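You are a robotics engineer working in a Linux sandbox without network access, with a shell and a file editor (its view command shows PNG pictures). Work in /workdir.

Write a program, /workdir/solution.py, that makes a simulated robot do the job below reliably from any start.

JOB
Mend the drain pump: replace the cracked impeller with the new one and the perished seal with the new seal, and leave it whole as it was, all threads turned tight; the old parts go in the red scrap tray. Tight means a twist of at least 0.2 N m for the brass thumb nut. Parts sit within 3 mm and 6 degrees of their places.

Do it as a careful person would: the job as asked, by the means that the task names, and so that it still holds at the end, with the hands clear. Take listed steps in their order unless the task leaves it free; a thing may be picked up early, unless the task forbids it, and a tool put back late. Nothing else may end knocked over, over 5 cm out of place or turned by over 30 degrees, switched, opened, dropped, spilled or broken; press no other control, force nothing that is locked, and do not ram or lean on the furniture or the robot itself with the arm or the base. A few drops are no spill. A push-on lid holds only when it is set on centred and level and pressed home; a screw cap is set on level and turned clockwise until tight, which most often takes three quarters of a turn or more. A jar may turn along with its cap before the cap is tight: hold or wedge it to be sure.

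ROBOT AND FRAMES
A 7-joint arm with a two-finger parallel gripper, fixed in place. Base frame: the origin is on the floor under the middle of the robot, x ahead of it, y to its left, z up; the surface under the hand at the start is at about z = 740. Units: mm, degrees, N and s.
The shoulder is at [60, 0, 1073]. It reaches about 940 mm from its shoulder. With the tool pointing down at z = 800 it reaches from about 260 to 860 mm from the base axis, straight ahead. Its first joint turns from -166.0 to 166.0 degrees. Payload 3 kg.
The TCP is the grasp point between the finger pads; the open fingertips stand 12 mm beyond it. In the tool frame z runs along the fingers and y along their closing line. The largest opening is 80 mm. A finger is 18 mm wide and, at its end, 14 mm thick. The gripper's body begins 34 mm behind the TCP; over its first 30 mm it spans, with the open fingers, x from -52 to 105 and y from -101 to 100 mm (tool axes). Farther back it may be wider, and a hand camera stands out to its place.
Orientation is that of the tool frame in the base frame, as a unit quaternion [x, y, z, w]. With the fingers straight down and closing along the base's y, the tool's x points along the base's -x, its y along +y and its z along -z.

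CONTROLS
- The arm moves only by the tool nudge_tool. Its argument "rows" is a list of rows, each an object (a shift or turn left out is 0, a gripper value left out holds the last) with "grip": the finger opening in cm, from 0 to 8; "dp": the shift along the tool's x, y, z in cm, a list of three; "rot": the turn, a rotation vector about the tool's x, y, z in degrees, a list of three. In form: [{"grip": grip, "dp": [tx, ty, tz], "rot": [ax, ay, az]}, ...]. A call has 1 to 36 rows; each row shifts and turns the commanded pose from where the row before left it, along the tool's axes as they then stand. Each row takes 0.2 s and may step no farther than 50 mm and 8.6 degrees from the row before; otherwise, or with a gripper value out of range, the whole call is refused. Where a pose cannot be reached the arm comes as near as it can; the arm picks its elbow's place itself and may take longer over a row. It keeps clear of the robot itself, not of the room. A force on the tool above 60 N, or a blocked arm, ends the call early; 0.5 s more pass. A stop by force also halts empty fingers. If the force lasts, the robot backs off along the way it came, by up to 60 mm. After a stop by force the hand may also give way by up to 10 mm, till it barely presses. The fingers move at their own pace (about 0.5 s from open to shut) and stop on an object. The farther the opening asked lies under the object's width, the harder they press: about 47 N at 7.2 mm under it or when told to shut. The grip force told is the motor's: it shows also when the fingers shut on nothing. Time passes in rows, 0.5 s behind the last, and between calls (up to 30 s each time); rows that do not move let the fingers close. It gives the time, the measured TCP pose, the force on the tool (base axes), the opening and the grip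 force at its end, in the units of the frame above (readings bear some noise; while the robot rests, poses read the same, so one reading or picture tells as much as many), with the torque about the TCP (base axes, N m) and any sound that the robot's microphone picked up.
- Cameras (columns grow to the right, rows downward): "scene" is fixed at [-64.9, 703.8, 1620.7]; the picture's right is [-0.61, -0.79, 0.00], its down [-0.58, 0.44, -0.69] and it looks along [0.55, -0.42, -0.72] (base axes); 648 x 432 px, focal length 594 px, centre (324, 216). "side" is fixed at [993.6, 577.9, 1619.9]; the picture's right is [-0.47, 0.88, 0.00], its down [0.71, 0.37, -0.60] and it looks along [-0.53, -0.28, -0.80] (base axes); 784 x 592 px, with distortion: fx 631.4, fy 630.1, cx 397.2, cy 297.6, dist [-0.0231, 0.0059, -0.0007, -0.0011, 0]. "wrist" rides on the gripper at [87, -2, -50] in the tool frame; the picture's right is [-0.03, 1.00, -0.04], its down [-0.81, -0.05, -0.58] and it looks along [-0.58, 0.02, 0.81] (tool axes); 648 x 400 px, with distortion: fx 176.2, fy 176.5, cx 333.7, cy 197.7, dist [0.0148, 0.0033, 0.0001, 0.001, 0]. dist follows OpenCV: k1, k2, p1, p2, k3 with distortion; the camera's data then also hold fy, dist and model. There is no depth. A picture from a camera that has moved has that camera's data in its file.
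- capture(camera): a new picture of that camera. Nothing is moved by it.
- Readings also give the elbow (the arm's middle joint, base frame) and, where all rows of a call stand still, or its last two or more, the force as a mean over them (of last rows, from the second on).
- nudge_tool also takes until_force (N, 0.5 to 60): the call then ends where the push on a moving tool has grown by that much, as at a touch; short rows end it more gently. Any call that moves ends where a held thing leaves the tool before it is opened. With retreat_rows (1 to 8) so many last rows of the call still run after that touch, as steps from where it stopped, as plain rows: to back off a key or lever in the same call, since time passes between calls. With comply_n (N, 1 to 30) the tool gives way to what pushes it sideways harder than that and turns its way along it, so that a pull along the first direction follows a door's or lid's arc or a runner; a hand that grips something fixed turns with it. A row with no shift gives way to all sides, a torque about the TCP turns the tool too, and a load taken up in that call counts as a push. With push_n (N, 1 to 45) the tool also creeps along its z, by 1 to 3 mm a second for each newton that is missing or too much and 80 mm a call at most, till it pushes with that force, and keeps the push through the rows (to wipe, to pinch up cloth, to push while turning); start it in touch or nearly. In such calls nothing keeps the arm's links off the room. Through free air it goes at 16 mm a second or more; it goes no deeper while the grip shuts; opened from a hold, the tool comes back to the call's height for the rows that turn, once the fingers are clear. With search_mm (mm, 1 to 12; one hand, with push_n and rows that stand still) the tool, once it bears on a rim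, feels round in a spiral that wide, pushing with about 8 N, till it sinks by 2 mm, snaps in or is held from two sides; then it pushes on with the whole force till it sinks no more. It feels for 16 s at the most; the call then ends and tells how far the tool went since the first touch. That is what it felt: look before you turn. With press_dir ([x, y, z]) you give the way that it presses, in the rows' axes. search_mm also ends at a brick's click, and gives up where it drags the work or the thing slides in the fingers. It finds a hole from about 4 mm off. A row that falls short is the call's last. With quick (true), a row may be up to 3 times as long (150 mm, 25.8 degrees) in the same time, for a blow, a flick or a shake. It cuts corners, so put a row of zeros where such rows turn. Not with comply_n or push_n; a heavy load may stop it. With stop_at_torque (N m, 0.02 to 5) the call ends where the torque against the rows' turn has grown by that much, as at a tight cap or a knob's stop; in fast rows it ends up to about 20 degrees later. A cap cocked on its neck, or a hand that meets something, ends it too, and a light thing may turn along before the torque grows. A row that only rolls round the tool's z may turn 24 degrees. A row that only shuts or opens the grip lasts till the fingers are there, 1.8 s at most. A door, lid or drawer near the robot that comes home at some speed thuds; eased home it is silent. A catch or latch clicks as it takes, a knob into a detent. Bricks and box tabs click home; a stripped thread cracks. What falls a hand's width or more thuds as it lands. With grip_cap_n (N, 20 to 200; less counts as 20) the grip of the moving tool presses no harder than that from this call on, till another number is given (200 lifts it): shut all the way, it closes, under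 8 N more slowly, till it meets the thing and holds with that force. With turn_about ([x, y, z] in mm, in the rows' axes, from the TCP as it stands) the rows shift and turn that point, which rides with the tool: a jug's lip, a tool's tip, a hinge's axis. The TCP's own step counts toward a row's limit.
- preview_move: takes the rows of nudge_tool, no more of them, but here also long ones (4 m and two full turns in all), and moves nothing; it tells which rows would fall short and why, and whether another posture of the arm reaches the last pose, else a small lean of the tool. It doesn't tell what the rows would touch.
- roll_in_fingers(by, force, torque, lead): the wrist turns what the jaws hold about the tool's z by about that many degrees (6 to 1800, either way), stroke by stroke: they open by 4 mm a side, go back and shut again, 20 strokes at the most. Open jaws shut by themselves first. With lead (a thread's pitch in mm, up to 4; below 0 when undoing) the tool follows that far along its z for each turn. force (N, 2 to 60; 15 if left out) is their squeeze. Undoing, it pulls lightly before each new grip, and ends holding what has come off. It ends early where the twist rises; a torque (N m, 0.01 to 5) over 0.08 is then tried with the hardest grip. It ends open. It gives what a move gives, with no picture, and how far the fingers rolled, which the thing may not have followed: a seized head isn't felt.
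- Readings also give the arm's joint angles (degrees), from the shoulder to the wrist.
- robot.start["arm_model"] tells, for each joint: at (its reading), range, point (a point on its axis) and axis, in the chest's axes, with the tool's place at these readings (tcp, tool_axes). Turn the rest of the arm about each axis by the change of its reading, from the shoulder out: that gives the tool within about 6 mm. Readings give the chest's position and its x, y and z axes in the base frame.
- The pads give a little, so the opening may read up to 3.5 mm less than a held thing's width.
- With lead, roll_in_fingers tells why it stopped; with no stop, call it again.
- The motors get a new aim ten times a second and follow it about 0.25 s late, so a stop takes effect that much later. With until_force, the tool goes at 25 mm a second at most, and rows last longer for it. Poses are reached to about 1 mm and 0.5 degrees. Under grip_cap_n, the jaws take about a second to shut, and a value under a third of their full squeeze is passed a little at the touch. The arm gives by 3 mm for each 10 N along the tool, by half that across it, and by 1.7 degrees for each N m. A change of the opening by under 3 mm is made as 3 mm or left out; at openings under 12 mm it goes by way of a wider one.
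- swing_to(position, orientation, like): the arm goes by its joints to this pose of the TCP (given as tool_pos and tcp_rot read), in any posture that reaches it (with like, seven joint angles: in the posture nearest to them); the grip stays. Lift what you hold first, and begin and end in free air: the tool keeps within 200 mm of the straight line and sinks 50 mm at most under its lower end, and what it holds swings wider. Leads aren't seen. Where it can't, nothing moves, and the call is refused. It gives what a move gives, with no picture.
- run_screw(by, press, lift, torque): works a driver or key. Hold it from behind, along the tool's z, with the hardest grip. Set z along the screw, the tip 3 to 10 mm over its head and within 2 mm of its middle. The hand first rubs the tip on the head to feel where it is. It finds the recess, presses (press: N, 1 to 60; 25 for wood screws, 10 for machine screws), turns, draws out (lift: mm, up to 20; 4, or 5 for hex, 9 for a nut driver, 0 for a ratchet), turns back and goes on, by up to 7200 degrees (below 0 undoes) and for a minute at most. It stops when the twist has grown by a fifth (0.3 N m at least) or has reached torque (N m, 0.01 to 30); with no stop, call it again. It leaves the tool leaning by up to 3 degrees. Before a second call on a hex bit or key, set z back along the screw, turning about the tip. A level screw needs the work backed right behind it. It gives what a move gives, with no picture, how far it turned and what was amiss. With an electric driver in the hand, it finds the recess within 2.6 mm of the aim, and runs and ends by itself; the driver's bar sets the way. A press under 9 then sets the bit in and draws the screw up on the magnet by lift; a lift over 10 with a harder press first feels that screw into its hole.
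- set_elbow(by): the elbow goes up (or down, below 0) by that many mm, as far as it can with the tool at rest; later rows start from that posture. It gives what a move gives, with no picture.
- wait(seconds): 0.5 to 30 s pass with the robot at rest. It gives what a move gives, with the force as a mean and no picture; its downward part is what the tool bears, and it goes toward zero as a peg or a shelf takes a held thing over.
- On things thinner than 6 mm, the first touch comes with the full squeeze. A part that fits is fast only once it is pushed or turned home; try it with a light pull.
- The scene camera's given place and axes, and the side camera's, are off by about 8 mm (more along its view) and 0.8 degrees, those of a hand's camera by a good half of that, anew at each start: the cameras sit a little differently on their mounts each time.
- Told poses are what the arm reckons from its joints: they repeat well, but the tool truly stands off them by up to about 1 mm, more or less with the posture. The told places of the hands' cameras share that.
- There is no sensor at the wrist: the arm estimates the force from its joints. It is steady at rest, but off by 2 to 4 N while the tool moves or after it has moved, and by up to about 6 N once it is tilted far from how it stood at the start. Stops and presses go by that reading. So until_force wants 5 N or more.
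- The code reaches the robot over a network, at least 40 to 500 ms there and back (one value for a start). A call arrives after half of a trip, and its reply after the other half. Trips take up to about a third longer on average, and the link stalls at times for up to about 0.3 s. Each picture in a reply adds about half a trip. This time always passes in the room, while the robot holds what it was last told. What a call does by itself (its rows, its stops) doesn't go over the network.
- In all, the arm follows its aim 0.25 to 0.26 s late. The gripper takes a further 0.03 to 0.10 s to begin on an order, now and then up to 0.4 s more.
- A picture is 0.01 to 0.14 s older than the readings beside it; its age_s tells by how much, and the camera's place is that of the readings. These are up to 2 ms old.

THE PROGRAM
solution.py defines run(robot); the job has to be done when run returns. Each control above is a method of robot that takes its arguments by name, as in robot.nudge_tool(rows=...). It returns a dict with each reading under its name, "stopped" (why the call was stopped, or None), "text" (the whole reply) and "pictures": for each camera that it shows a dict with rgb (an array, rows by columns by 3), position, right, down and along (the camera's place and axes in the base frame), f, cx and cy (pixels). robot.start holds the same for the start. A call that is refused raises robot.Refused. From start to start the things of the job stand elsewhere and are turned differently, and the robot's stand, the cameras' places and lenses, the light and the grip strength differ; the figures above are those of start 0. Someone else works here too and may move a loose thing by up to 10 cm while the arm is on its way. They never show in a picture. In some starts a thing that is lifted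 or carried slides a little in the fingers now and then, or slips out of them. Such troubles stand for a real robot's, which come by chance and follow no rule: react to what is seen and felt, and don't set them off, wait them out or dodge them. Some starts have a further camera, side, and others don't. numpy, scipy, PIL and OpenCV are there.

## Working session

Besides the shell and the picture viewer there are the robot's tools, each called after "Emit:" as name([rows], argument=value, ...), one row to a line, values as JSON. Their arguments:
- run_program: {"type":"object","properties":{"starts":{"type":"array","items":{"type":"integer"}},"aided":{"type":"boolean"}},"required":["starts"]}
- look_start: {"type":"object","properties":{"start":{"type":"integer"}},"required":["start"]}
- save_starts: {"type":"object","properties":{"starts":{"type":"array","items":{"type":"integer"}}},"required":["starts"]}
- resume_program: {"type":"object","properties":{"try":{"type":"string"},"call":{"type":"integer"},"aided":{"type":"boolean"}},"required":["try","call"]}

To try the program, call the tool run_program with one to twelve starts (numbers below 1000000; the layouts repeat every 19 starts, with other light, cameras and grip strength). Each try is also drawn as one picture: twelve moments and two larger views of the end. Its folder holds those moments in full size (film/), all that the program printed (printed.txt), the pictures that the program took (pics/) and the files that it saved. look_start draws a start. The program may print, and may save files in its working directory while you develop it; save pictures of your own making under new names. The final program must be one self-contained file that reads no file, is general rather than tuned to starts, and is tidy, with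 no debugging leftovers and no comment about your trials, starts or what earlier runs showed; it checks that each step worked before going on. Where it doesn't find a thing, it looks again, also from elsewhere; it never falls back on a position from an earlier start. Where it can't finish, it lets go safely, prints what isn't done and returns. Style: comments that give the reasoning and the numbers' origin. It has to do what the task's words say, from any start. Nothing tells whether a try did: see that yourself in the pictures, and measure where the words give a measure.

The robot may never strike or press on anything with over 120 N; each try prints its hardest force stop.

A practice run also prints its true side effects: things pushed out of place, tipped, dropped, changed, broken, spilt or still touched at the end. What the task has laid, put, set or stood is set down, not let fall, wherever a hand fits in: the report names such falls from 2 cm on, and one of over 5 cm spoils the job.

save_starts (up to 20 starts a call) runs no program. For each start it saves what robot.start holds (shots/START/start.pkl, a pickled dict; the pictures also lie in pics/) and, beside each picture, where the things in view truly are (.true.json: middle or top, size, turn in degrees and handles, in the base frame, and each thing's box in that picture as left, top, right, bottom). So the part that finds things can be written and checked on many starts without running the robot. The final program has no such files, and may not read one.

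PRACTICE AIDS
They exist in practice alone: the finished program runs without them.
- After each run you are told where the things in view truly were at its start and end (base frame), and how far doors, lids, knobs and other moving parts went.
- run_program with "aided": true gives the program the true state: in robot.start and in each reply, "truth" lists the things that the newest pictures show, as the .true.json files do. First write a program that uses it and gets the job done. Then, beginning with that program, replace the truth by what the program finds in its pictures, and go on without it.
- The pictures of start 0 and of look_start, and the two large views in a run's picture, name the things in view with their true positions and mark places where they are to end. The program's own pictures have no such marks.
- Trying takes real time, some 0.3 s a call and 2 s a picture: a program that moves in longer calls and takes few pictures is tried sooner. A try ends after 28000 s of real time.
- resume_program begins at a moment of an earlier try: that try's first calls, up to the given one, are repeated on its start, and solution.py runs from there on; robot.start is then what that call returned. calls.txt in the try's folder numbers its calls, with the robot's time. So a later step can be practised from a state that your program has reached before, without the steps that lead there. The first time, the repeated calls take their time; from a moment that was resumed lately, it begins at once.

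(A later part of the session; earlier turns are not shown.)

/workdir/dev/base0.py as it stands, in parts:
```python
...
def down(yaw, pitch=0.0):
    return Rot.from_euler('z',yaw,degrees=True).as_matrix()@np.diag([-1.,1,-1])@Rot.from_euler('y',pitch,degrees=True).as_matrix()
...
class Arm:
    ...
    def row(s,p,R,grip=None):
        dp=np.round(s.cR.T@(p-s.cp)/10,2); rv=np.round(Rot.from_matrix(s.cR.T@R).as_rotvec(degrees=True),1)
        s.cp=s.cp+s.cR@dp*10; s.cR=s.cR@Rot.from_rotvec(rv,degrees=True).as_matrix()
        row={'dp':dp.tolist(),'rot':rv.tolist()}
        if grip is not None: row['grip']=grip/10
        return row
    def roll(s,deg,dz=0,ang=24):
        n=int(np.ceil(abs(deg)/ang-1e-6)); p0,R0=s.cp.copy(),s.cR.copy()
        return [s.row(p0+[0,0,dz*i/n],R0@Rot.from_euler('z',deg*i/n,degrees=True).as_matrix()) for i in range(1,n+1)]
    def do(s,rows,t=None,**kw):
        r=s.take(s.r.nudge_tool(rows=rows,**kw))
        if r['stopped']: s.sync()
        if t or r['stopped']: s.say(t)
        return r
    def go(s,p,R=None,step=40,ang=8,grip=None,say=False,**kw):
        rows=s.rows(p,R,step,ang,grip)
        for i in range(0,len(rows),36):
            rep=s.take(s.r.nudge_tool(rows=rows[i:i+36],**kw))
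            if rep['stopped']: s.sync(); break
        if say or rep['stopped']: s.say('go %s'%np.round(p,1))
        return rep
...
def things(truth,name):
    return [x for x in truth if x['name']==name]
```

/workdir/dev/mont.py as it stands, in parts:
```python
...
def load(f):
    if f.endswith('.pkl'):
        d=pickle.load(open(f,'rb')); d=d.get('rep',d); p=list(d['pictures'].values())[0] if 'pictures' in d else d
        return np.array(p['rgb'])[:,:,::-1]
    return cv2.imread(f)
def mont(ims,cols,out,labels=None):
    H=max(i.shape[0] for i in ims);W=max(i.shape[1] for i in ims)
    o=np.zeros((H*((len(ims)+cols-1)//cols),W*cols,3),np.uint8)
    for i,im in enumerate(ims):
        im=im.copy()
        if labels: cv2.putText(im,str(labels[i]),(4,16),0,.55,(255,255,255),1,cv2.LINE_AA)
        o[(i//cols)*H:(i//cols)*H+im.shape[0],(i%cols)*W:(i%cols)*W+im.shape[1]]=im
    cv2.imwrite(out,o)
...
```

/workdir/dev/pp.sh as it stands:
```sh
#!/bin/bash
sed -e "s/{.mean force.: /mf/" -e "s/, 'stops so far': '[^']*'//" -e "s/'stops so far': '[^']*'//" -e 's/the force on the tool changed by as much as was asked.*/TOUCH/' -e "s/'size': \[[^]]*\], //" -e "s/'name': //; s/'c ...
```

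Emit:
run_program(starts=[0,1], aided=true)

```text
start 0: the program ran to its end; ended at 80 s after 80 calls; force stops 0; side effects: none; picture: runs/009_start0/film.png
truly, at the start (base frame, mm): drain pump middle [444.0, 399.0, 794.0], turned -72.0 degrees; new impeller middle [480.0, 152.0, 757.0], turned -2.0 degrees; new seal middle [544.0, 35.0, 756.0], turned -79.0 degrees; pump cover middle [444.0, 399.0, 845.0], turned -72.0 degrees; brass thumb nut middle [427.0, 450.0, 840.0], turned -72.0 degrees; brass thumb nut middle [461.0, 348.0, 840.0], turned -72.0 degrees; pump scrap top [548.0, 588.0, 744.0], turned -133.0 degrees; peaches jar middle [337.0, 182.0, 803.0], turned 137.0 degrees; spares board middle [498.0, 27.0, 746.0], turned -79.0 degrees
truly, at the end (base frame, mm): drain pump middle [444.0, 399.0, 794.0], turned -71.0 degrees; new impeller middle [480.0, 152.0, 757.0], turned -2.0 degrees; new seal middle [544.0, 35.0, 756.0], turned -79.0 degrees; pump cover middle [444.0, 399.0, 845.0], turned -71.0 degrees; brass thumb nut middle [427.0, 450.0, 840.0], turned -109.0 degrees; brass thumb nut middle [461.0, 348.0, 840.0], turned -71.0 degrees; pump scrap top [548.0, 588.0, 744.0], turned -133.0 degrees; peaches jar middle [337.0, 182.0, 803.0], turned 137.0 degrees; red scrap tray middle [548.0, 588.0, 752.0], turned -133.0 degrees; brown carton back bottom flap middle [362.0, 253.0, 598.0], turned to 0.0 degrees (shut 90.0, open 0.0); brown carton back wall middle [394.0, 170.0, 598.0], turned to 178.0 degrees (shut 90.0, open 0.0); spares board middle [498.0, 27.0, 746.0], turned -79.0 degrees
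truly, parts that move: brown carton back bottom flap turns from 90 (shut) to 0 (open) degrees: 0 at the start, 0 to 0 on the way, 0 at the end; brown carton back wall turns from 90 (shut) to 0 (open) degrees: 178 at the start, 178 to 178 on the way, 178 at the end
 
do yaw 48.9 cmd 48.0 T [0.27, 0.11, 0.53] F [-0.1, -1.0, 1.3] w 27.1 
[('drain', -72.0), ('brass', -88.0), ('brass', -72.0)]
do yaw 45.9 cmd 45.0 T [-0.15, -0.42, 0.23] F [0.4, -0.6, 1.0] w 27.1 
do yaw 43.1 cmd 42.0 T [0.01, -0.11, 0.54] F [0.3, -0.6, 1.2] w 26.7 
do yaw 40.0 cmd 39.0 T [-0.25, -0.31, 0.7] F [-0.1, -0.9, 1.1] w 26.7 
do yaw 37.2 cmd 36.0 T [0.6, 0.28, 0.66] F [1.9, -2.2, 0.3] w 26.7 
do yaw 34.2 cmd 33.0 T [0.49, 0.26, 0.76] F [1.3, -1.2, 0.7] w 27.1 
[('drain', -72.0), ('brass', -99.0), ('brass', -72.0)]
do yaw 31.3 cmd 30.0 T [0.16, -0.43, 0.59] F [0.4, -2.4, 0.8] w 27.1 
do yaw 28.5 cmd 27.0 T [-0.34, -0.33, 0.54] F [0.4, -2.1, 1.5] w 27.1 
do yaw 25.7 cmd 24.0 T [0.6, 0.29, 0.74] F [0.5, -2.4, -0.4] w 27.1 
do yaw 22.4 cmd 21.0 T [0.49, 0.14, 0.83] F [0.3, -1.7, -0.7] w 27.1 
do yaw 19.5 cmd 18.0 T [-0.25, -0.04, 0.89] F [0.5, 0.5, 0.5] w 27.4 
[('drain', -72.0), ('brass', -107.0), ('brass', -72.0)]
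do yaw 16.3 cmd 15.0 T [0.32, -0.04, 0.9] F [0.1, -0.2, -0.4] w 27.4 
do yaw 12.9 cmd 12.0 T [0.5, 0.09, 0.63] F [0.4, -3.9, 0.9] w 27.4 
do yaw 10.0 cmd 9.0 T [-0.12, 0.07, 0.66] F [0.9, -1.1, 0.1] w 27.4 
do yaw 6.9 cmd 6.0 T [0.61, 0.12, 0.51] F [0.7, -1.9, -0.3] w 27.4 
do yaw 3.7 cmd 3.0 T [0.45, -0.02, 0.34] F [-0.3, -2.0, 0.5] w 27.1 
[('drain', -72.0), ('brass', -109.0), ('brass', -72.0)]
spout | t 68.9 p [442.9, 399.1, 854.9] rpy [  0.2  -0.  109.1] F [-3.2, -2.3, 2.8] T [0.1, -0.05, 0.14] w 30.7 g 46.2 q7 -50.9 {'mean force': [-1.51, -0.67, 1.89]}
weigh | t 70.0 p [442.9, 399.1, 854.9] rpy [  0.2  -0.  109.1] F [-2.1, -2.6, -3.8] T [0.07, -0.19, 0.01] w 30.7 g 47.3 q7 -50.8 {'mean force': [-1.2, -1.67, -3.55]}
weigh | t 71.2 p [442.9, 399.1, 855.0] rpy [  0.2  -0.  109.1] F [-1.1, -1.5, -11.8] T [0.45, -0.2, 0.04] w 30.7 g 47.1 q7 -50.8 {'mean force': [-0.84, -1.63, -9.48]}
weigh | t 72.4 p [442.9, 399.1, 855.0] rpy [  0.2  -0.  109.1] F [-0.2, -2.0, -16.5] T [0.37, 0.48, 0.26] w 30.7 g 46.9 q7 -50.8 {'mean force': [-0.83, -1.85, -15.42]}
weigh | t 73.6 p [443.1, 399.2, 855.1] rpy [  0.2  -0.  109.1] F [-0.5, -2.1, -22.6] T [0.01, 0.18, 0.06] w 30.7 g 47.4 q7 -50.9 {'mean force': [-0.41, -1.78, -22.28]}
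weigh | t 74.7 p [443.1, 399.2, 856.0] rpy [  0.2  -0.  109. ] F [0.7, 0.5, -27.0] T [-0.02, 0.14, 0.02] w 30.7 g 46.9 q7 -51.1 {'mean force': [0.72, 0.5, -26.91]}
weigh | t 75.9 p [443.8, 399.8, 858.0] rpy [  0.2  -0.  109. ] F [0.6, 0.5, -27.3] T [-0.01, 0.17, -0.16] w 30.7 g 47.3 q7 -51.2 {'mean force': [0.63, 0.47, -27.16]}

start 1: the program ran to its end; ended at 80 s after 80 calls; force stops 0; side effects: none; picture: runs/009_start1/film.png
truly, at the start (base frame, mm): drain pump middle [485.0, 474.0, 785.0], turned -49.0 degrees; new impeller middle [644.0, 141.0, 750.0], turned 175.0 degrees; new seal middle [543.0, 122.0, 749.0], turned -75.0 degrees; pump cover middle [485.0, 474.0, 833.0], turned -49.0 degrees; brass thumb nut middle [452.0, 512.0, 828.0], turned -49.0 degrees; brass thumb nut middle [519.0, 435.0, 828.0], turned -49.0 degrees; perished seal middle [485.0, 474.0, 811.0], turned -49.0 degrees; pump scrap top [352.0, 611.0, 738.0], turned -66.0 degrees; rice box middle [381.0, 292.0, 829.0], turned 67.0 degrees
truly, at the end (base frame, mm): drain pump middle [486.0, 473.0, 785.0], turned -49.0 degrees; new impeller middle [644.0, 141.0, 750.0], turned 175.0 degrees; new seal middle [543.0, 122.0, 749.0], turned -75.0 degrees; pump cover middle [486.0, 473.0, 833.0], turned -49.0 degrees; brass thumb nut middle [453.0, 511.0, 828.0], turned -87.0 degrees; brass thumb nut middle [520.0, 435.0, 828.0], turned -49.0 degrees; perished seal middle [486.0, 473.0, 811.0], turned -49.0 degrees; pump scrap top [352.0, 611.0, 738.0], turned -66.0 degrees; rice box middle [381.0, 292.0, 829.0], turned 67.0 degrees; red scrap tray middle [352.0, 611.0, 747.0], turned -66.0 degrees; spares board middle [491.0, 109.0, 740.0], turned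 -75.0 degrees; hand cream tube middle [769.0, 145.0, 826.0], turned 116.0 degrees; sports wash bottle middle [253.0, 843.0, 823.0], turned 26.0 degrees
.4, 2.1] w 25.3 
do yaw 71.8 cmd 71.0 T [-0.12, 0.03, 0.46] F [0.9, -0.1, 2.2] w 25.3 
[('drain', -49.0), ('brass', -64.0), ('brass', -49.0)]
do yaw 68.7 cmd 68.0 T [0.21, 0.29, 0.55] F [0.8, 0.3, 1.8] w 25.0 
do yaw 66.1 cmd 65.0 T [-0.16, -0.09, 0.32] F [1.4, 0.2, 1.7] w 25.0 
do yaw 62.9 cmd 62.0 T [0.28, 0.48, 0.55] F [1.2, -0.4, 1.8] w 25.3 
do yaw 60.1 cmd 59.0 T [-0.13, -0.02, 0.65] F [4.4, 3.3, 1.2] w 25.3 
do yaw 57.1 cmd 56.0 T [0.27, 0.24, 0.85] F [1.3, -0.5, 0.7] w 25.3 
[('drain', -49.0), ('brass', -76.0), ('brass', -49.0)]
do yaw 54.3 cmd 53.0 T [-0.32, -0.33, 0.59] F [2.1, -0.1, 0.7] w 25.3 
do yaw 51.3 cmd 50.0 T [0.06, 0.13, 0.95] F [4.0, 2.2, 0.1] w 25.3 
do yaw 48.3 cmd 47.0 T [0.18, 0.22, 0.73] F [2.1, -0.1, -0.4] w 25.3 
do yaw 45.4 cmd 44.0 T [-0.35, -0.3, 0.68] F [0.6, -0.1, -0.8] w 25.3 
do yaw 42.2 cmd 41.0 T [-0.01, 0.02, 0.86] F [4.0, 1.4, -0.9] w 25.3 
[('drain', -49.0), ('brass', -86.0), ('brass', -49.0)]
do yaw 39.0 cmd 38.0 T [0.32, 0.29, 0.55] F [4.1, -2.5, -0.2] w 25.6 
do yaw 35.9 cmd 35.0 T [-0.19, -0.14, 0.43] F [1.6, -2.8, 1.2] w 25.6 
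do yaw 32.9 cmd 32.0 T [0.38, 0.18, 0.57] F [3.9, -4.0, 0.7] w 25.9 
do yaw 29.7 cmd 29.0 T [0.36, 0.04, 0.42] F [2.9, -2.2, 1.2] w 25.6 
do yaw 26.6 cmd 26.0 T [-0.18, -0.37, 0.42] F [1.7, -2.4, 1.2] w 25.6 
[('drain', -49.0), ('brass', -87.0), ('brass', -49.0)]
spout | t 69.0 p [485.8, 472.4, 842.7] rpy [  0.1   0.  131.1] F [-0.8, -1.0, 1.0] T [0.4, -0.28, 0.19] w 28.8 g 67.8 q7 -78.9 {'mean force': [-0.54, -0.71, 1.06]}
weigh | t 70.2 p [485.8, 472.4, 842.7] rpy [  0.1   0.  131.1] F [0.7, 1.1, -6.6] T [0.49, -0.41, 0.1] w 28.8 g 68.0 q7 -78.9 {'mean force': [0.79, 0.76, -4.21]}
weigh | t 71.3 p [485.8, 472.3, 842.7] rpy [  0.1   0.  131.2] F [1.5, 1.4, -9.9] T [-0.28, 0.21, 0.12] w 28.8 g 68.2 q7 -78.9 {'mean force': [1.22, 1.21, -9.82]}
weigh | t 72.5 p [485.8, 472.3, 842.7] rpy [  0.1   0.  131.2] F [0.7, 0.7, -16.7] T [-0.08, 0.0, 0.1] w 28.8 g 67.8 q7 -78.9 {'mean force': [0.96, 0.95, -15.92]}
weigh | t 73.7 p [485.7, 472.1, 842.9] rpy [  0.3  -0.  131.1] F [0.6, 0.0, -22.5] T [-0.04, 0.0, 0.14] w 28.8 g 68.1 q7 -78.9 {'mean force': [0.6, 0.27, -21.78]}
weigh | t 74.8 p [486.3, 472.3, 844.5] rpy [  0.4   0.  131.1] F [1.3, -0.1, -23.2] T [0.0, 0.05, 0.09] w 28.8 g 68.0 q7 -78.9 {'mean force': [1.21, -0.15, -23.36]}
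weigh | t 76.0 p [485.9, 472.0, 846.8] rpy [  0.4   0.  131.1] F [0.6, 0.2, -23.2] T [-0.05, -0.02, 0.03] w 28.8 g 68.0 q7 -78.9 {'mean force': [0.93, -0.06, -23.31]}
```

```bash
cd /workdir; ls runs; for R in runs/009_start0; do dev/pp.sh $R/printed.txt | cut -c1-150; done; grep -v "^err" runs/*_start1/printed.txt | dev/pp.sh | sed 's/ F \[[^]]*\] w/ w/' | cut -c1-110 | head -48
```

```text
002_start0
003_start0
004_start0
005_start0
006_start0
007_start0
008_start0
009_start0
009_start1
err [ 0.8 -0.9 -0.2] [ 0.02 -0.11  0.05] cmd-meas [ 0.81 -0.85 -0.2 ]
err [-0.3  0.1 -0.1] [ 0.02 -0.11  0.05] cmd-meas [ 0.52 -0.74 -0.3 ]
err [-0.3  0.1 -0.1] [ 0.02 -0.11  0.05] cmd-meas [ 0.18 -0.65 -0.4 ]
err [-0.3  0.1 -0.1] [ 0.02 -0.11  0.05] cmd-meas [-0.17 -0.55 -0.5 ]
err [ 0.5 -0.6  0.9] [ 0.02 -0.11  0.05] cmd-meas [ 0.28 -1.15  0.4 ]

err [ 0.2 -0.6  0. ] [ 0.04 -0.11 -0.07] cmd-meas [ 0.22 -0.63 -0.  ]
err [0.  0.7 0. ] [ 0.04 -0.11  0.19] cmd-meas [ 0.23  0.08 -0.  ]
err [ 0.2 -1.   0. ] [ 0.04 -0.11  0.08] cmd-meas [ 0.38 -0.91 -0.  ]
err [0.3 0.6 0.1] [ 0.04 -0.11  0.19] cmd-meas [ 0.64 -0.32  0.1 ]
err [-0.6 -0.4 -0.1] [ 0.04 -0.11  0.19] cmd-meas [ 0.03 -0.72  0.  ]

err [ 0.3 -0.1 -0.1] [ 0.06 -0.1   0.  ] cmd-meas [ 0.31 -0.16 -0.1 ]
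err [ 0.2 -0.1  0. ] [-0.1  -0.06  0.1 ] cmd-meas [ 0.52 -0.24 -0.1 ]
err [ 0.2 -0.1  0. ] [-0.1  -0.06  0.1 ] cmd-meas [ 0.69 -0.34 -0.1 ]
err [-0.4  0.5  0. ] [-0.1  -0.06  0.1 ] cmd-meas [ 0.26  0.15 -0.1 ]
err [ 0.3 -0.1  0.2] [-0.1  -0.06  0.1 ] cmd-meas [0.55 0.04 0.1 ]

go [427. 450. 849.] | t 20.1 p [426.4, 450.5, 849.1] rpy [ 0.1  0.2 67.8] F [0.0, -0.7, 0.5] T [0.21, 0.13, 0.22] w 36.0 g 0.0 q7 -4.9 
shut | t 21.5 p [426.5, 450.5, 849.3] rpy [ 0.1  0.2 67.8] F [-0.1, -0.9, 1.7] T [0.34, 0.31, 0.38] w 27.1 g 47.0 q7 -4.9 mf[0.18, -0.75, 0.87]}
undo yaw 70.8 cmd 71.0 T [0.16, -0.11, -0.14] F [0.3, -0.4, 0.9] w 27.1 
undo yaw 73.9 cmd 74.0 T [0.08, -0.14, -0.15] F [0.6, -1.3, 1.0] w 27.1 
undo yaw 77.1 cmd 77.0 T [-0.14, -0.12, -0.08] F [-0.3, -2.1, 3.1] w 27.1 
undo yaw 80.1 cmd 80.0 T [0.23, 0.07, -0.02] F [-0.4, 1.0, 0.6] w 27.1 
undo yaw 83.0 cmd 83.0 T [-0.1, -0.2, 0.13] F [-0.3, -0.8, 0.3] w 27.1 
undo yaw 143.3 cmd 143.0 T [-0.03, 0.03, 0.04] F [-1.4, 1.8, 0.6] w 27.1 
do yaw 93.2 cmd 93.0 T [0.04, 0.13, -0.02] F [0.6, 0.8, 1.0] w 27.1 
do yaw 90.1 cmd 90.0 T [0.07, 0.07, 0.03] F [0.7, 0.1, 1.5] w 27.1 
do yaw 87.2 cmd 87.0 T [0.13, -0.03, 0.03] F [0.9, -0.2, 0.7] w 27.1 
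do yaw 84.1 cmd 84.0 T [-0.19, 0.24, -0.03] F [1.2, 1.5, 0.5] w 27.1 
do yaw 81.1 cmd 81.0 T [-0.22, -0.05, 0.06] F [0.0, -0.5, 1.4] w 27.1 
do yaw 77.9 cmd 78.0 T [-0.16, -0.04, 0.17] F [1.0, 0.0, 0.3] w 27.1 
[('drain', -72.0), ('brass', -61.0), ('brass', -72.0)]
do yaw 75.0 cmd 75.0 T [-0.03, 0.35, 0.06] F [1.6, 0.9, 0.8] w 27.1 
do yaw 72.0 cmd 72.0 T [0.31, -0.07, 0.08] F [-0.2, 0.1, 0.4] w 27.1 
do yaw 69.1 cmd 69.0 T [0.2, 0.28, 0.16] F [0.6, -0.2, 1.4] w 27.1 
do yaw 66.3 cmd 66.0 T [-0.13, -0.01, 0.03] F [0.8, 0.5, 0.4] w 27.1 
do yaw 63.3 cmd 63.0 T [-0.4, -0.33, 0.11] F [-0.2, 1.9, 0.4] w 27.1 
[('drain', -72.0), ('brass', -75.0), ('brass', -72.0)]
do yaw 60.3 cmd 60.0 T [-0.26, -0.11, 0.23] F [0.5, 1.3, 0.3] w 27.1 
do yaw 57.5 cmd 57.0 T [-0.1, -0.33, 0.32] F [-0.3, 0.2, 0.5] w 27.1 
do yaw 54.5 cmd 54.0 T [-0.1, -0.26, 0.56] F [-1.1, -0.1, 0.5] w 27.1 
do yaw 51.7 cmd 51.0 T [0.15, 0.14, 0.6] F [-0.2, -0.2, 1.2] w 27.1 
do yaw 48.9 cmd 48.0 T [0.27, 0.11, 0.53] F [-0.1, -1.0, 1.3] w 27.1 
[('drain', -72.0), ('brass', -88.0), ('brass', -72.0)]
do yaw 45.9 cmd 45.0 T [-0.15, -0.42, 0.23] F [0.4, -0.6, 1.0] w 27.1 
do yaw 43.1 cmd 42.0 T [0.01, -0.11, 0.54] F [0.3, -0.6, 1.2] w 26.7 
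do yaw 40.0 cmd 39.0 T [-0.25, -0.31, 0.7] F [-0.1, -0.9, 1.1] w 26.7 
do yaw 37.2 cmd 36.0 T [0.6, 0.28, 0.66] F [1.9, -2.2, 0.3] w 26.7 
do yaw 34.2 cmd 33.0 T [0.49, 0.26, 0.76] F [1.3, -1.2, 0.7] w 27.1 
[('drain', -72.0), ('brass', -99.0), ('brass', -72.0)]
do yaw 31.3 cmd 30.0 T [0.16, -0.43, 0.59] F [0.4, -2.4, 0.8] w 27.1 
do yaw 28.5 cmd 27.0 T [-0.34, -0.33, 0.54] F [0.4, -2.1, 1.5] w 27.1 
do yaw 25.7 cmd 24.0 T [0.6, 0.29, 0.74] F [0.5, -2.4, -0.4] w 27.1 
do yaw 22.4 cmd 21.0 T [0.49, 0.14, 0.83] F [0.3, -1.7, -0.7] w 27.1 
do yaw 19.5 cmd 18.0 T [-0.25, -0.04, 0.89] F [0.5, 0.5, 0.5] w 27.4 
[('drain', -72.0), ('brass', -107.0), ('brass', -72.0)]
do yaw 16.3 cmd 15.0 T [0.32, -0.04, 0.9] F [0.1, -0.2, -0.4] w 27.4 
do yaw 12.9 cmd 12.0 T [0.5, 0.09, 0.63] F [0.4, -3.9, 0.9] w 27.4 
do yaw 10.0 cmd 9.0 T [-0.12, 0.07, 0.66] F [0.9, -1.1, 0.1] w 27.4 
do yaw 6.9 cmd 6.0 T [0.61, 0.12, 0.51] F [0.7, -1.9, -0.3] w 27.4 
do yaw 3.7 cmd 3.0 T [0.45, -0.02, 0.34] F [-0.3, -2.0, 0.5] w 27.1 
[('drain', -72.0), ('brass', -109.0), ('brass', -72.0)]
spout | t 68.9 p [442.9, 399.1, 854.9] rpy [  0.2  -0.  109.1] F [-3.2, -2.3, 2.8] T [0.1, -0.05, 0.14] w 30.7 g 46.2 q7 -50.9 mf[-1.51, -0.67, 1.89]}
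weigh | t 70.0 p [442.9, 399.1, 854.9] rpy [  0.2  -0.  109.1] F [-2.1, -2.6, -3.8] T [0.07, -0.19, 0.01] w 30.7 g 47.3 q7 -50.8 mf[-1.2, -1.67, -3.55
weigh | t 71.2 p [442.9, 399.1, 855.0] rpy [  0.2  -0.  109.1] F [-1.1, -1.5, -11.8] T [0.45, -0.2, 0.04] w 30.7 g 47.1 q7 -50.8 mf[-0.84, -1.63, -9.4
weigh | t 72.4 p [442.9, 399.1, 855.0] rpy [  0.2  -0.  109.1] F [-0.2, -2.0, -16.5] T [0.37, 0.48, 0.26] w 30.7 g 46.9 q7 -50.8 mf[-0.83, -1.85, -15.
weigh | t 73.6 p [443.1, 399.2, 855.1] rpy [  0.2  -0.  109.1] F [-0.5, -2.1, -22.6] T [0.01, 0.18, 0.06] w 30.7 g 47.4 q7 -50.9 mf[-0.41, -1.78, -22.
weigh | t 74.7 p [443.1, 399.2, 856.0] rpy [  0.2  -0.  109. ] F [0.7, 0.5, -27.0] T [-0.02, 0.14, 0.02] w 30.7 g 46.9 q7 -51.1 mf[0.72, 0.5, -26.91]}
weigh | t 75.9 p [443.8, 399.8, 858.0] rpy [  0.2  -0.  109. ] F [0.6, 0.5, -27.3] T [-0.01, 0.17, -0.16] w 30.7 g 47.3 q7 -51.2 mf[0.63, 0.47, -27.16



go [452. 512. 837.] | t 21.5 p [452.0, 512.6, 837.2] rpy [ 0.  0. 91.] F [0.8, 0.4, 0.6] T [-0.07, 0.09, 0.01]
shut | t 22.9 p [452.0, 512.6, 837.1] rpy [ 0.  0. 91.] F [1.7, 0.2, 1.1] T [0.08, 0.24, 0.01] w 25.3 g 68.3 q
undo yaw 93.9 cmd 94.0 T [-0.07, -0.02, 0.08] w 25.3 
undo yaw 97.0 cmd 97.0 T [-0.12, 0.24, 0.05] w 25.3 
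undo yaw 100.0 cmd 100.0 T [0.12, -0.46, 0.01] w 25.3 
undo yaw 103.1 cmd 103.0 T [0.12, -0.38, 0.02] w 25.3 
undo yaw 106.1 cmd 106.0 T [0.04, -0.21, 0.06] w 25.3 
undo yaw 166.3 cmd 166.0 T [-0.15, 0.01, 0.11] w 25.3 
do yaw 115.9 cmd 116.0 T [-0.24, 0.01, -0.07] w 25.3 
do yaw 113.3 cmd 113.0 T [0.0, 0.0, 0.04] w 25.3 
do yaw 110.0 cmd 110.0 T [-0.4, 0.04, 0.05] w 25.3 
do yaw 107.0 cmd 107.0 T [-0.26, -0.14, 0.01] w 25.3 
do yaw 104.2 cmd 104.0 T [-0.44, 0.12, 0.11] w 25.3 
do yaw 101.3 cmd 101.0 T [-0.35, 0.06, 0.15] w 25.3 
[('drain', -49.0), ('brass', -38.0), ('brass', -49.0)]
do yaw 98.3 cmd 98.0 T [-0.05, -0.41, 0.08] w 25.3 
do yaw 95.2 cmd 95.0 T [-0.22, -0.14, 0.05] w 25.3 
do yaw 91.9 cmd 92.0 T [0.02, -0.43, 0.23] w 25.3 
do yaw 89.4 cmd 89.0 T [0.17, -0.36, 0.25] w 25.3 
do yaw 86.3 cmd 86.0 T [-0.17, -0.15, 0.06] w 25.3 
[('drain', -49.0), ('brass', -52.0), ('brass', -49.0)]
do yaw 83.4 cmd 83.0 T [-0.14, -0.06, 0.43] w 25.3 
do yaw 80.5 cmd 80.0 T [-0.12, 0.09, 0.33] w 25.3 
do yaw 77.7 cmd 77.0 T [-0.05, -0.19, 0.39] w 25.3 
do yaw 74.6 cmd 74.0 T [0.04, 0.08, 0.57] w 25.3 
do yaw 71.8 cmd 71.0 T [-0.12, 0.03, 0.46] w 25.3 
[('drain', -49.0), ('brass', -64.0), ('brass', -49.0)]
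do yaw 68.7 cmd 68.0 T [0.21, 0.29, 0.55] w 25.0 
do yaw 66.1 cmd 65.0 T [-0.16, -0.09, 0.32] w 25.0 
do yaw 62.9 cmd 62.0 T [0.28, 0.48, 0.55] w 25.3 
do yaw 60.1 cmd 59.0 T [-0.13, -0.02, 0.65] w 25.3 
do yaw 57.1 cmd 56.0 T [0.27, 0.24, 0.85] w 25.3 
[('drain', -49.0), ('brass', -76.0), ('brass', -49.0)]
do yaw 54.3 cmd 53.0 T [-0.32, -0.33, 0.59] w 25.3 
do yaw 51.3 cmd 50.0 T [0.06, 0.13, 0.95] w 25.3 
do yaw 48.3 cmd 47.0 T [0.18, 0.22, 0.73] w 25.3 
do yaw 45.4 cmd 44.0 T [-0.35, -0.3, 0.68] w 25.3 
do yaw 42.2 cmd 41.0 T [-0.01, 0.02, 0.86] w 25.3 
[('drain', -49.0), ('brass', -86.0), ('brass', -49.0)]
do yaw 39.0 cmd 38.0 T [0.32, 0.29, 0.55] w 25.6 
do yaw 35.9 cmd 35.0 T [-0.19, -0.14, 0.43] w 25.6 
do yaw 32.9 cmd 32.0 T [0.38, 0.18, 0.57] w 25.9 
do yaw 29.7 cmd 29.0 T [0.36, 0.04, 0.42] w 25.6 
do yaw 26.6 cmd 26.0 T [-0.18, -0.37, 0.42] w 25.6 
[('drain', -49.0), ('brass', -87.0), ('brass', -49.0)]
```

Emit:
save_starts(starts=[20,21,22,23,24,25,26,27,28,29,30,31,32,33,34,35,36,37,38,39])

```text
shots/20: start.pkl, pics/000_scene.true.json, pics/000_wrist.true.json, pics/000_side.true.json
shots/21: start.pkl, pics/000_scene.true.json, pics/000_wrist.true.json, pics/000_side.true.json
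shots/22: start.pkl, pics/000_scene.true.json, pics/000_wrist.true.json, pics/000_side.true.json
shots/23: start.pkl, pics/000_scene.true.json, pics/000_wrist.true.json, pics/000_side.true.json
shots/24: start.pkl, pics/000_scene.true.json, pics/000_wrist.true.json, pics/000_side.true.json
shots/25: start.pkl, pics/000_scene.true.json, pics/000_wrist.true.json, pics/000_side.true.json
shots/26: start.pkl, pics/000_scene.true.json, pics/000_wrist.true.json, pics/000_side.true.json
shots/27: start.pkl, pics/000_scene.true.json, pics/000_wrist.true.json, pics/000_side.true.json
shots/28: start.pkl, pics/000_scene.true.json, pics/000_wrist.true.json, pics/000_side.true.json
shots/29: start.pkl, pics/000_scene.true.json, pics/000_wrist.true.json, pics/000_side.true.json
shots/30: start.pkl, pics/000_scene.true.json, pics/000_wrist.true.json, pics/000_side.true.json
shots/31: start.pkl, pics/000_scene.true.json, pics/000_wrist.true.json, pics/000_side.true.json
shots/32: start.pkl, pics/000_scene.true.json, pics/000_wrist.true.json, pics/000_side.true.json
shots/33: start.pkl, pics/000_scene.true.json, pics/000_wrist.true.json, pics/000_side.true.json
shots/34: start.pkl, pics/000_scene.true.json, pics/000_wrist.true.json, pics/000_side.true.json
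shots/35: start.pkl, pics/000_scene.true.json, pics/000_wrist.true.json, pics/000_side.true.json
shots/36: start.pkl, pics/000_scene.true.json, pics/000_wrist.true.json, pics/000_side.true.json
shots/37: start.pkl, pics/000_scene.true.json, pics/000_wrist.true.json, pics/000_side.true.json
shots/38: start.pkl, pics/000_scene.true.json, pics/000_wrist.true.json, pics/000_side.true.json
shots/39: start.pkl, pics/000_scene.true.json, pics/000_wrist.true.json, pics/000_side.true.json
```

Emit:
save_starts(starts=[40,41,42,43,44,45,46,47,48,49,50,51,52,53,54,55,56,57,58,59])

```text
shots/40: start.pkl, pics/000_scene.true.json, pics/000_wrist.true.json, pics/000_side.true.json
shots/41: start.pkl, pics/000_scene.true.json, pics/000_wrist.true.json, pics/000_side.true.json
shots/42: start.pkl, pics/000_scene.true.json, pics/000_wrist.true.json, pics/000_side.true.json
shots/43: start.pkl, pics/000_scene.true.json, pics/000_wrist.true.json, pics/000_side.true.json
shots/44: start.pkl, pics/000_scene.true.json, pics/000_wrist.true.json, pics/000_side.true.json
shots/45: start.pkl, pics/000_scene.true.json, pics/000_wrist.true.json, pics/000_side.true.json
shots/46: start.pkl, pics/000_scene.true.json, pics/000_wrist.true.json, pics/000_side.true.json
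shots/47: start.pkl, pics/000_scene.true.json, pics/000_wrist.true.json, pics/000_side.true.json
shots/48: start.pkl, pics/000_scene.true.json, pics/000_wrist.true.json, pics/000_side.true.json
shots/49: start.pkl, pics/000_scene.true.json, pics/000_wrist.true.json, pics/000_side.true.json
shots/50: start.pkl, pics/000_scene.true.json, pics/000_wrist.true.json, pics/000_side.true.json
shots/51: start.pkl, pics/000_scene.true.json, pics/000_wrist.true.json, pics/000_side.true.json
shots/52: start.pkl, pics/000_scene.true.json, pics/000_wrist.true.json, pics/000_side.true.json
shots/53: start.pkl, pics/000_scene.true.json, pics/000_wrist.true.json, pics/000_side.true.json
shots/54: start.pkl, pics/000_scene.true.json, pics/000_wrist.true.json, pics/000_side.true.json
shots/55: start.pkl, pics/000_scene.true.json, pics/000_wrist.true.json, pics/000_side.true.json
shots/56: start.pkl, pics/000_scene.true.json, pics/000_wrist.true.json, pics/000_side.true.json
shots/57: start.pkl, pics/000_scene.true.json, pics/000_wrist.true.json, pics/000_side.true.json
shots/58: start.pkl, pics/000_scene.true.json, pics/000_wrist.true.json, pics/000_side.true.json
shots/59: start.pkl, pics/000_scene.true.json, pics/000_wrist.true.json, pics/000_side.true.json
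```

```bash
cd /workdir && cat > dev/truth.py <<'EOF'
import json,glob,pickle,numpy as np
def truth(s):
    T={}
    for f in glob.glob(f'/workdir/shots/{s}/pics/*.true.json'):
        for t in json.load(open(f))['things']: T[(t['name'],tuple(t.get('centre',t.get('top'))))]=t
    return list(T.values())
def get(T,n): 
    return [t for t in T if t['name']==n]
def start(s): return pickle.load(open(f'/workdir/shots/{s}/start.pkl','rb'))
JOB=('drain pump','new impeller','new seal','pump cover','brass thumb nut','pump scrap','spares board','perished seal','red scrap tray','cracked impeller')
EOF
python3 - <<'EOF'
import sys; sys.path.insert(0,'dev')
from truth import *
from scipy.spatial.transform import Rotation as Rot
np.set_printoptions(suppress=True,precision=2,linewidth=200)
rows=[];kinds={};cams=[];noside=[]
for s in range(60):
    T=truth(s);d=start(s)
    w=d['pictures']['wrist'];R=Rot.from_quat(d['tcp_rot']).as_matrix()
    cams.append([*(R.T@(w['position']-d['tool_pos'])),*(R.T@w['along']),w['f'],w['cx'],w['cy'],w.get('dist',[0])[0],*d['tool_pos'],d['joint angles'][6],R[2,2],np.degrees(np.arctan2(-R[1,0],-R[0,0])),get(T,'drain pump')[0]['foot_top_z'][0]])
    if 'side' not in d['pictures']: noside.append(s)
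    for t in T:
        if t['name'] in JOB: continue
        kinds[t['name']]=t['size']
        for n in ('drain pump','new impeller','new seal','pump scrap'):
            g=get(T,n)
            if g:
                p=g[0].get('centre',g[0].get('top'))
                rows.append((n,round(np.hypot(p[0]-t['centre'][0],p[1]-t['centre'][1])-max(t['size'][:2])/2),int(t['size'][2]),s))
for n in ('drain pump','new impeller','new seal','pump scrap'):
    print(n,[r[1:] for r in sorted(rows) if r[0]==n][:10])
print(kinds,noside);cams=np.array(cams);print(cams.min(0));print(cams.max(0))
for s in (0,19,38,57,3,22,41):
    T=truth(s);print(s,[(t['name'][:9],t['centre'],t['size'][0]) for t in T if t['name'] not in JOB or t['name'] in('new impeller','drain pump')])
EOF
```

```text
drain pump [(150, 190, 1), (150, 190, 20), (150, 190, 39), (150, 190, 58), (174, 185, 8), (174, 185, 27), (190, 190, 25), (190, 190, 44), (202, 125, 0), (202, 125, 38)]
new impeller [(82, 110, 6), (82, 110, 25), (82, 110, 44), (96, 185, 20), (106, 125, 0), (107, 125, 38), (107, 125, 57), (136, 185, 8), (136, 185, 27), (138, 190, 25)]
new seal [(167, 110, 16), (167, 110, 54), (174, 190, 39), (174, 190, 58), (175, 190, 1), (175, 190, 20), (181, 294, 16), (181, 294, 54), (182, 110, 11), (197, 178, 11)]
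pump scrap [(206, 190, 18), (206, 190, 37), (206, 190, 56), (207, 190, 2), (228, 125, 3), (229, 190, 25), (229, 190, 44), (260, 190, 1), (260, 190, 20), (261, 110, 47)]
{'peaches jar': [80.0, 80.0, 125.0], 'rice box': [120.0, 70.0, 190.0], 'lubricant can': [52.0, 52.0, 190.0], 'pickles jar': [80.0, 80.0, 125.0], 'peas tin': [75.0, 75.0, 110.0], 'hand cream tube': [58.0, 40.0, 185.0], 'sports wash bottle': [58.0, 43.0, 178.0], 'black beans tin': [75.0, 75.0, 110.0], 'spring water bottle': [104.0, 104.0, 294.0]} []
[  82.69   -5.7   -51.     -0.63   -0.07    0.78  154.    304.6   189.9     0.01   22.9  -214.6   996.8   -32.9    -1.     -0.23  731.  ]
[  95.09    7.13  -42.5    -0.49    0.07    0.87  270.2   342.5   212.      0.09  527.2   535.4  1156.7    88.8    -1.      0.23  747.  ]
0 [('drain pum', [444.0, 399.0, 794.0], 176.0), ('new impel', [480.0, 152.0, 757.0], 41.0), ('peaches j', [337.0, 182.0, 803.0], 80.0)]
19 [('drain pum', [444.0, 399.0, 794.0], 176.0), ('new impel', [480.0, 152.0, 757.0], 41.0)]
38 [('drain pum', [443.0, 399.0, 794.0], 176.0), ('new impel', [480.0, 152.0, 757.0], 41.0), ('peaches j', [336.0, 182.0, 803.0], 80.0)]
57 [('drain pum', [443.0, 399.0, 794.0], 176.0), ('new impel', [480.0, 152.0, 757.0], 41.0), ('peaches j', [336.0, 182.0, 803.0], 80.0)]
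3 [('drain pum', [643.0, 250.0, 795.0], 179.0), ('new impel', [531.0, 41.0, 764.0], 42.0), ('pickles j', [360.0, 318.0, 803.0], 80.0)]
22 [('drain pum', [643.0, 250.0, 795.0], 179.0), ('new impel', [531.0, 41.0, 764.0], 42.0)]
41 [('drain pum', [643.0, 250.0, 795.0], 179.0), ('new impel', [531.0, 42.0, 764.0], 42.0)]
```

```bash
cd /workdir
cat > dev/e9.py <<'EOF'
def run(robot):
    a=Arm(robot); T=list(robot.start['truth']); Z=np.array([0,0,1.]); S=np.array([60,0,0.])
    pickle.dump(robot.start,open('start.pkl','wb'))
    sc=robot.start['pictures']['scene']; aim=sc['position']+sc['along']*(740-sc['position'][2])/sc['along'][2]
    def az(p): return np.degrees(np.arctan2(p[1],p[0]-60))
    def snap(n,cam='wrist'):
        a.snap(n,cam); names={t['name'] for t in a.truth}
        T[:]=[t for t in T if t['name'] not in names]+a.truth
    mid=az(aim); print('aim',aim,mid)
    a.go([a.p[0],a.p[1],max(a.p[2],1090)])
    sg=1 if az(a.p)<mid else -1
    for i,d in enumerate((-30,0,30)):
        f=mid+sg*d
        a.go(S+[640*np.cos(np.radians(f)),640*np.sin(np.radians(f)),1090],down(f,28),step=48); snap(f'sv{i}')
    snap('sc1','scene')
    cov=things(T,'pump cover')[0]; c=np.array(cov['centre']); c[2]=cov['foot_top_z'][1]; yaw=cov['yaw']+90; f=az(c)
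    u=np.array([np.cos(np.radians(f)),np.sin(np.radians(f)),0])
    a.go([*(c-40*u)[:2],1090],down(f),step=48)
    a.go(c-40*u+110*Z); snap('p0')
    a.go(c+25*Z,down(f)); snap('p1')
    a.do(a.roll(-90)); snap('p2')
    a.do(a.roll(-90)); snap('p3')
    a.do(a.roll(180))
    a.go(c+50*Z)
    for j in range(7):
        e=(c-a.p)*[1,1,0]; print('err',e[:2],a.p[2]); a.do([a.row(a.cp+e-2.5*Z,a.cR)])
    a.go([c[0],c[1],1060],step=48)
    def best(p,cands):
        out=[]
        for y in cands:
            R=down(y); m=1e3
            for t in T:
                if 'centre' in t and t['foot_top_z'][1]>830 and 'nut' not in t['name']:
                    q=R.T@(np.array(t['centre'])-p)
                    m=min(m,np.hypot(max(q[0]-105,-52-q[0],0),max(abs(q[1])-101,0))-np.hypot(*t['size'][:2])/2.4)
            out.append((min(m,50)-abs(y-az(p))*.05,y))
        print(max(out)); return max(out)[1]
    p=np.array(things(T,'new impeller')[0]['centre']); y=best(p,az(p)+np.arange(-60,181,15))
    a.go([p[0],p[1],1060],down(y),step=48); a.go(p+190*Z,step=48); snap('i0')
    p=np.array(things(T,'new impeller')[0]['centre']); y=best(p,az(p)+np.arange(-60,181,15))
    a.go(p+190*Z,down(y)); a.go(p+50*Z); snap('i1')
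    a.go([p[0],p[1],1060],step=48)
    t=things(T,'new seal')[0]; p=np.array(t['centre'])
    a.go([p[0],p[1],1060],down(az(p)),step=48); a.go(p+190*Z,step=48); snap('s0'); a.go(p+40*Z); snap('s1')
    a.go(p+140*Z,step=48)
    pickle.dump(T,open('truth.pkl','wb'))
EOF
cat dev/base0.py dev/e9.py > solution.py; python3 - <<'EOF'
import sys; sys.path.insert(0,'dev')
from truth import *
print({(c,p.get('model'),p['rgb'].shape,p['rgb'].dtype.name) for s in range(60) for c,p in start(s)['pictures'].items()})
out=[]
for s in range(60):
    sc=start(s)['pictures']['scene'];aim=sc['position']+sc['along']*(740-sc['position'][2])/sc['along'][2]
    az=lambda p:np.degrees(np.arctan2(p[1],p[0]-60));T=truth(s)
    out.append([az(aim)]+[az(get(T,n)[0].get('centre') or get(T,n)[0]['top'])-az(aim) for n in('drain pump','new impeller','new seal','pump scrap')])
print(np.round(np.min(out,0)),np.round(np.max(out,0)))
EOF
```

```text
{('wrist', 'radial', (400, 648, 3), 'uint8'), ('side', 'radial', (592, 784, 3), 'uint8'), ('scene', None, (432, 648, 3), 'uint8')}
[  2. -26. -61. -56. -13.] [ 74.  27.  13. -13.  40.]
```

Emit:
run_program(starts=[1,3,6,16], aided=true)

```text
start 1: the program ran to its end; ended at 39 s after 40 calls; force stops 0; side effects: none; picture: runs/012_start1/film.png
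truly, at the start (base frame, mm): drain pump middle [485.0, 474.0, 785.0], turned -49.0 degrees; new impeller middle [644.0, 141.0, 750.0], turned 175.0 degrees; new seal middle [543.0, 122.0, 749.0], turned -75.0 degrees; pump cover middle [485.0, 474.0, 833.0], turned -49.0 degrees; brass thumb nut middle [452.0, 512.0, 828.0], turned -49.0 degrees; brass thumb nut middle [519.0, 435.0, 828.0], turned -49.0 degrees; perished seal middle [485.0, 474.0, 811.0], turned -49.0 degrees; pump scrap top [352.0, 611.0, 738.0], turned -66.0 degrees; rice box middle [381.0, 292.0, 829.0], turned 67.0 degrees
truly, at the end (base frame, mm): drain pump middle [485.0, 474.0, 785.0], turned -49.0 degrees; new impeller middle [644.0, 141.0, 750.0], turned 175.0 degrees; new seal middle [543.0, 122.0, 749.0], turned -75.0 degrees; pump cover middle [485.0, 474.0, 833.0], turned -49.0 degrees; brass thumb nut middle [452.0, 512.0, 828.0], turned -49.0 degrees; brass thumb nut middle [519.0, 435.0, 828.0], turned -49.0 degrees; perished seal middle [485.0, 474.0, 811.0], turned -49.0 degrees; pump scrap top [352.0, 611.0, 738.0], turned -66.0 degrees; spares board middle [491.0, 109.0, 740.0], turned -75.0 degrees; rice box middle [381.0, 292.0, 829.0], turned 67.0 degrees; hand cream tube middle [769.0, 145.0, 826.0], turned 116.0 degrees
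aim [317.32 350.79 740.  ] 53.738796543212246
err [ 0.2 -0.7] 901.7
err [-0.4  0.1] 900.0
err [ 1.1 -0.3] 896.6
err [-0.7 -0.3] 894.8
err [0.  0.4] 892.4
err [0.  0.4] 889.9
err [0.1 0.5] 886.3
(np.float64(42.7551734891832), np.float64(-1.4263688408914295))
(np.float64(42.7551734891832), np.float64(-1.4263688408914295))

start 3: the program ran to its end; ended at 45 s after 40 calls; force stops 0; side effects: none; picture: runs/012_start3/film.png
truly, at the start (base frame, mm): drain pump middle [643.0, 250.0, 795.0], turned -131.0 degrees; new impeller middle [531.0, 41.0, 764.0], turned -63.0 degrees; new seal middle [579.0, -26.0, 756.0], turned -109.0 degrees; pump cover middle [643.0, 250.0, 846.0], turned -131.0 degrees; brass thumb nut middle [679.0, 291.0, 841.0], turned -131.0 degrees; brass thumb nut middle [607.0, 209.0, 841.0], turned -131.0 degrees; perished seal middle [643.0, 250.0, 823.0], turned -131.0 degrees; pump scrap top [508.0, 541.0, 744.0], turned -89.0 degrees; spares board middle [529.0, -9.0, 746.0], turned -110.0 degrees; pickles jar middle [360.0, 318.0, 803.0], turned 93.0 degrees
truly, at the end (base frame, mm): drain pump middle [643.0, 250.0, 795.0], turned -131.0 degrees; new impeller middle [531.0, 41.0, 764.0], turned -63.0 degrees; new seal middle [579.0, -26.0, 756.0], turned -109.0 degrees; pump cover middle [643.0, 250.0, 846.0], turned -131.0 degrees; brass thumb nut middle [679.0, 291.0, 841.0], turned -131.0 degrees; brass thumb nut middle [607.0, 209.0, 841.0], turned -131.0 degrees; perished seal middle [643.0, 250.0, 823.0], turned -131.0 degrees; pump scrap top [508.0, 541.0, 744.0], turned -89.0 degrees; spares board middle [529.0, -9.0, 746.0], turned -110.0 degrees; pickles jar middle [360.0, 318.0, 803.0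], turned 93.0 degrees
aim [547.86 147.05 740.  ] 16.773962066086497
err [ 0.4 -0.1] 915.0
err [ 0.  -0.1] 913.5
err [-0.4  0. ] 910.9
err [-0.4  0.1] 909.2
err [0.6 0.6] 906.0
err [-0.6 -0.1] 903.9
err [ 0.5 -0.6] 901.7
(np.float64(48.5), np.float64(34.97498999786319))
(np.float64(48.5), np.float64(34.97498999786319))

start 6: the program ran to its end; ended at 47 s after 40 calls; force stops 0; side effects: none; picture: runs/012_start6/film.png
truly, at the start (base frame, mm): drain pump middle [546.0, 568.0, 798.0], turned -96.0 degrees; new impeller middle [425.0, 384.0, 764.0], turned -82.0 degrees; new seal middle [645.0, 207.0, 763.0], turned -75.0 degrees; pump cover middle [546.0, 568.0, 846.0], turned -96.0 degrees; brass thumb nut middle [552.0, 619.0, 841.0], turned -96.0 degrees; brass thumb nut middle [541.0, 518.0, 841.0], turned -96.0 degrees; perished seal middle [546.0, 568.0, 825.0], turned -96.0 degrees; pump scrap top [477.0, 733.0, 752.0], turned -61.0 degrees; peas tin middle [391.0, 269.0, 802.0], turned 173.0 degrees; spares board middle [598.0, 195.0, 753.0], turned -75.0 degrees
truly, at the end (base frame, mm): drain pump middle [546.0, 568.0, 798.0], turned -96.0 degrees; new impeller middle [425.0, 384.0, 764.0], turned -82.0 degrees; new seal middle [645.0, 207.0, 763.0], turned -75.0 degrees; pump cover middle [546.0, 568.0, 846.0], turned -96.0 degrees; brass thumb nut middle [552.0, 619.0, 841.0], turned -96.0 degrees; brass thumb nut middle [541.0, 518.0, 841.0], turned -96.0 degrees; perished seal middle [546.0, 568.0, 825.0], turned -96.0 degrees; pump scrap top [477.0, 733.0, 752.0], turned -61.0 degrees; peas tin middle [391.0, 269.0, 802.0], turned 173.0 degrees; spares board middle [598.0, 195.0, 753.0], turned -75.0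 degrees; lubricant can middle [335.0, 521.0, 842.0], turned 64.0 degrees
aim [500.33 396.93 740.  ] 42.03282721235298
err [-0.5  0.8] 914.5
err [ 0.2 -0.8] 912.7
err [-0.1  0.4] 910.4
err [-0.1 -0.6] 907.1
err [0.1 0.5] 905.3
err [0.2 0.3] 902.9
err [-0.2 -0.8] 899.9
(np.float64(1.5833071796267006), np.float64(226.4531193519274))
(np.float64(1.5833071796267006), np.float64(226.4531193519274))

start 16: the program ran to its end; ended at 49 s after 40 calls; force stops 0; side effects: none; picture: runs/012_start16/film.png
truly, at the start (base frame, mm): drain pump middle [373.0, 472.0, 788.0], turned -120.0 degrees; new impeller middle [550.0, 328.0, 752.0], turned -106.0 degrees; new seal middle [538.0, 214.0, 751.0], turned -76.0 degrees; pump cover middle [373.0, 472.0, 837.0], turned -120.0 degrees; brass thumb nut middle [399.0, 517.0, 832.0], turned -120.0 degrees; brass thumb nut middle [347.0, 427.0, 832.0], turned -120.0 degrees; perished seal middle [373.0, 472.0, 815.0], turned -120.0 degrees; pump scrap top [370.0, 709.0, 740.0], turned -89.0 degrees; black beans tin middle [592.0, 17.0, 791.0], turned -28.0 degrees; spares board middle [489.0, 202.0, 741.0], turned -76.0 degrees; spring water bottle middle [770.0, 197.0, 883.0], turned 149.0 degrees
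truly, at the end (base frame, mm): drain pump middle [373.0, 472.0, 788.0], turned -120.0 degrees; new impeller middle [550.0, 328.0, 752.0], turned -106.0 degrees; new seal middle [538.0, 214.0, 751.0], turned -76.0 degrees; pump cover middle [373.0, 472.0, 837.0], turned -120.0 degrees; brass thumb nut middle [399.0, 517.0, 832.0], turned -120.0 degrees; brass thumb nut middle [347.0, 427.0, 832.0], turned -120.0 degrees; perished seal middle [373.0, 472.0, 815.0], turned -120.0 degrees; pump scrap top [370.0, 709.0, 740.0], turned -89.0 degrees; spares board middle [489.0, 202.0, 741.0], turned -76.0 degrees; black beans tin middle [592.0, 17.0, 791.0], turned -28.0 degrees; spring water bottle middle [770.0, 197.0, 883.0], turned 149.0 degrees
aim [245.99 348.33 740.  ] 61.89928842654979
err [0.3 0. ] 905.8
err [ 0.4 -0.2] 903.9
err [-0.5 -0.6] 900.7
err [0.1 0.7] 898.9
err [ 0.4 -0.3] 895.9
err [-0.9  0.2] 893.9
err [ 0.8 -0.2] 891.7
(np.float64(45.938300078613025), np.float64(108.79786754838003))
(np.float64(45.938300078613025), np.float64(108.79786754838003))
```

```bash
cd /workdir; ls -d runs/010*; for s in 1 3 6 16; do stat -c '%y' runs/010_start$s/{start,truth}.pkl | cut -c12-19 | xargs; done; R=runs/010_start; GAM=0.8 python3 dev/mont.py tmp/a.png 3 0.9 - ${R}1/sv?.pkl ${R}3/sv?.pkl ${R}16/sv?.pkl
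```

```text
ls: cannot access 'runs/010*': No such file or directory
stat: cannot statx 'runs/010_start1/start.pkl': No such file or directory
stat: cannot statx 'runs/010_start1/truth.pkl': No such file or directory
stat: cannot statx 'runs/010_start3/start.pkl': No such file or directory
stat: cannot statx 'runs/010_start3/truth.pkl': No such file or directory
stat: cannot statx 'runs/010_start6/start.pkl': No such file or directory
stat: cannot statx 'runs/010_start6/truth.pkl': No such file or directory
stat: cannot statx 'runs/010_start16/start.pkl': No such file or directory
stat: cannot statx 'runs/010_start16/truth.pkl': No such file or directory
Traceback (most recent call last):
  File "/workdir/dev/mont.py", line 21, in <module>
    im=load(f)
  File "/workdir/dev/mont.py", line 4, in load
    d=pickle.load(open(f,'rb')); d=d.get('rep',d); p=list(d['pictures'].values())[0] if 'pictures' in d else d
                  ~~~~^^^^^^^^
FileNotFoundError: [Errno 2] No such file or directory: 'runs/010_start1/sv?.pkl'
```

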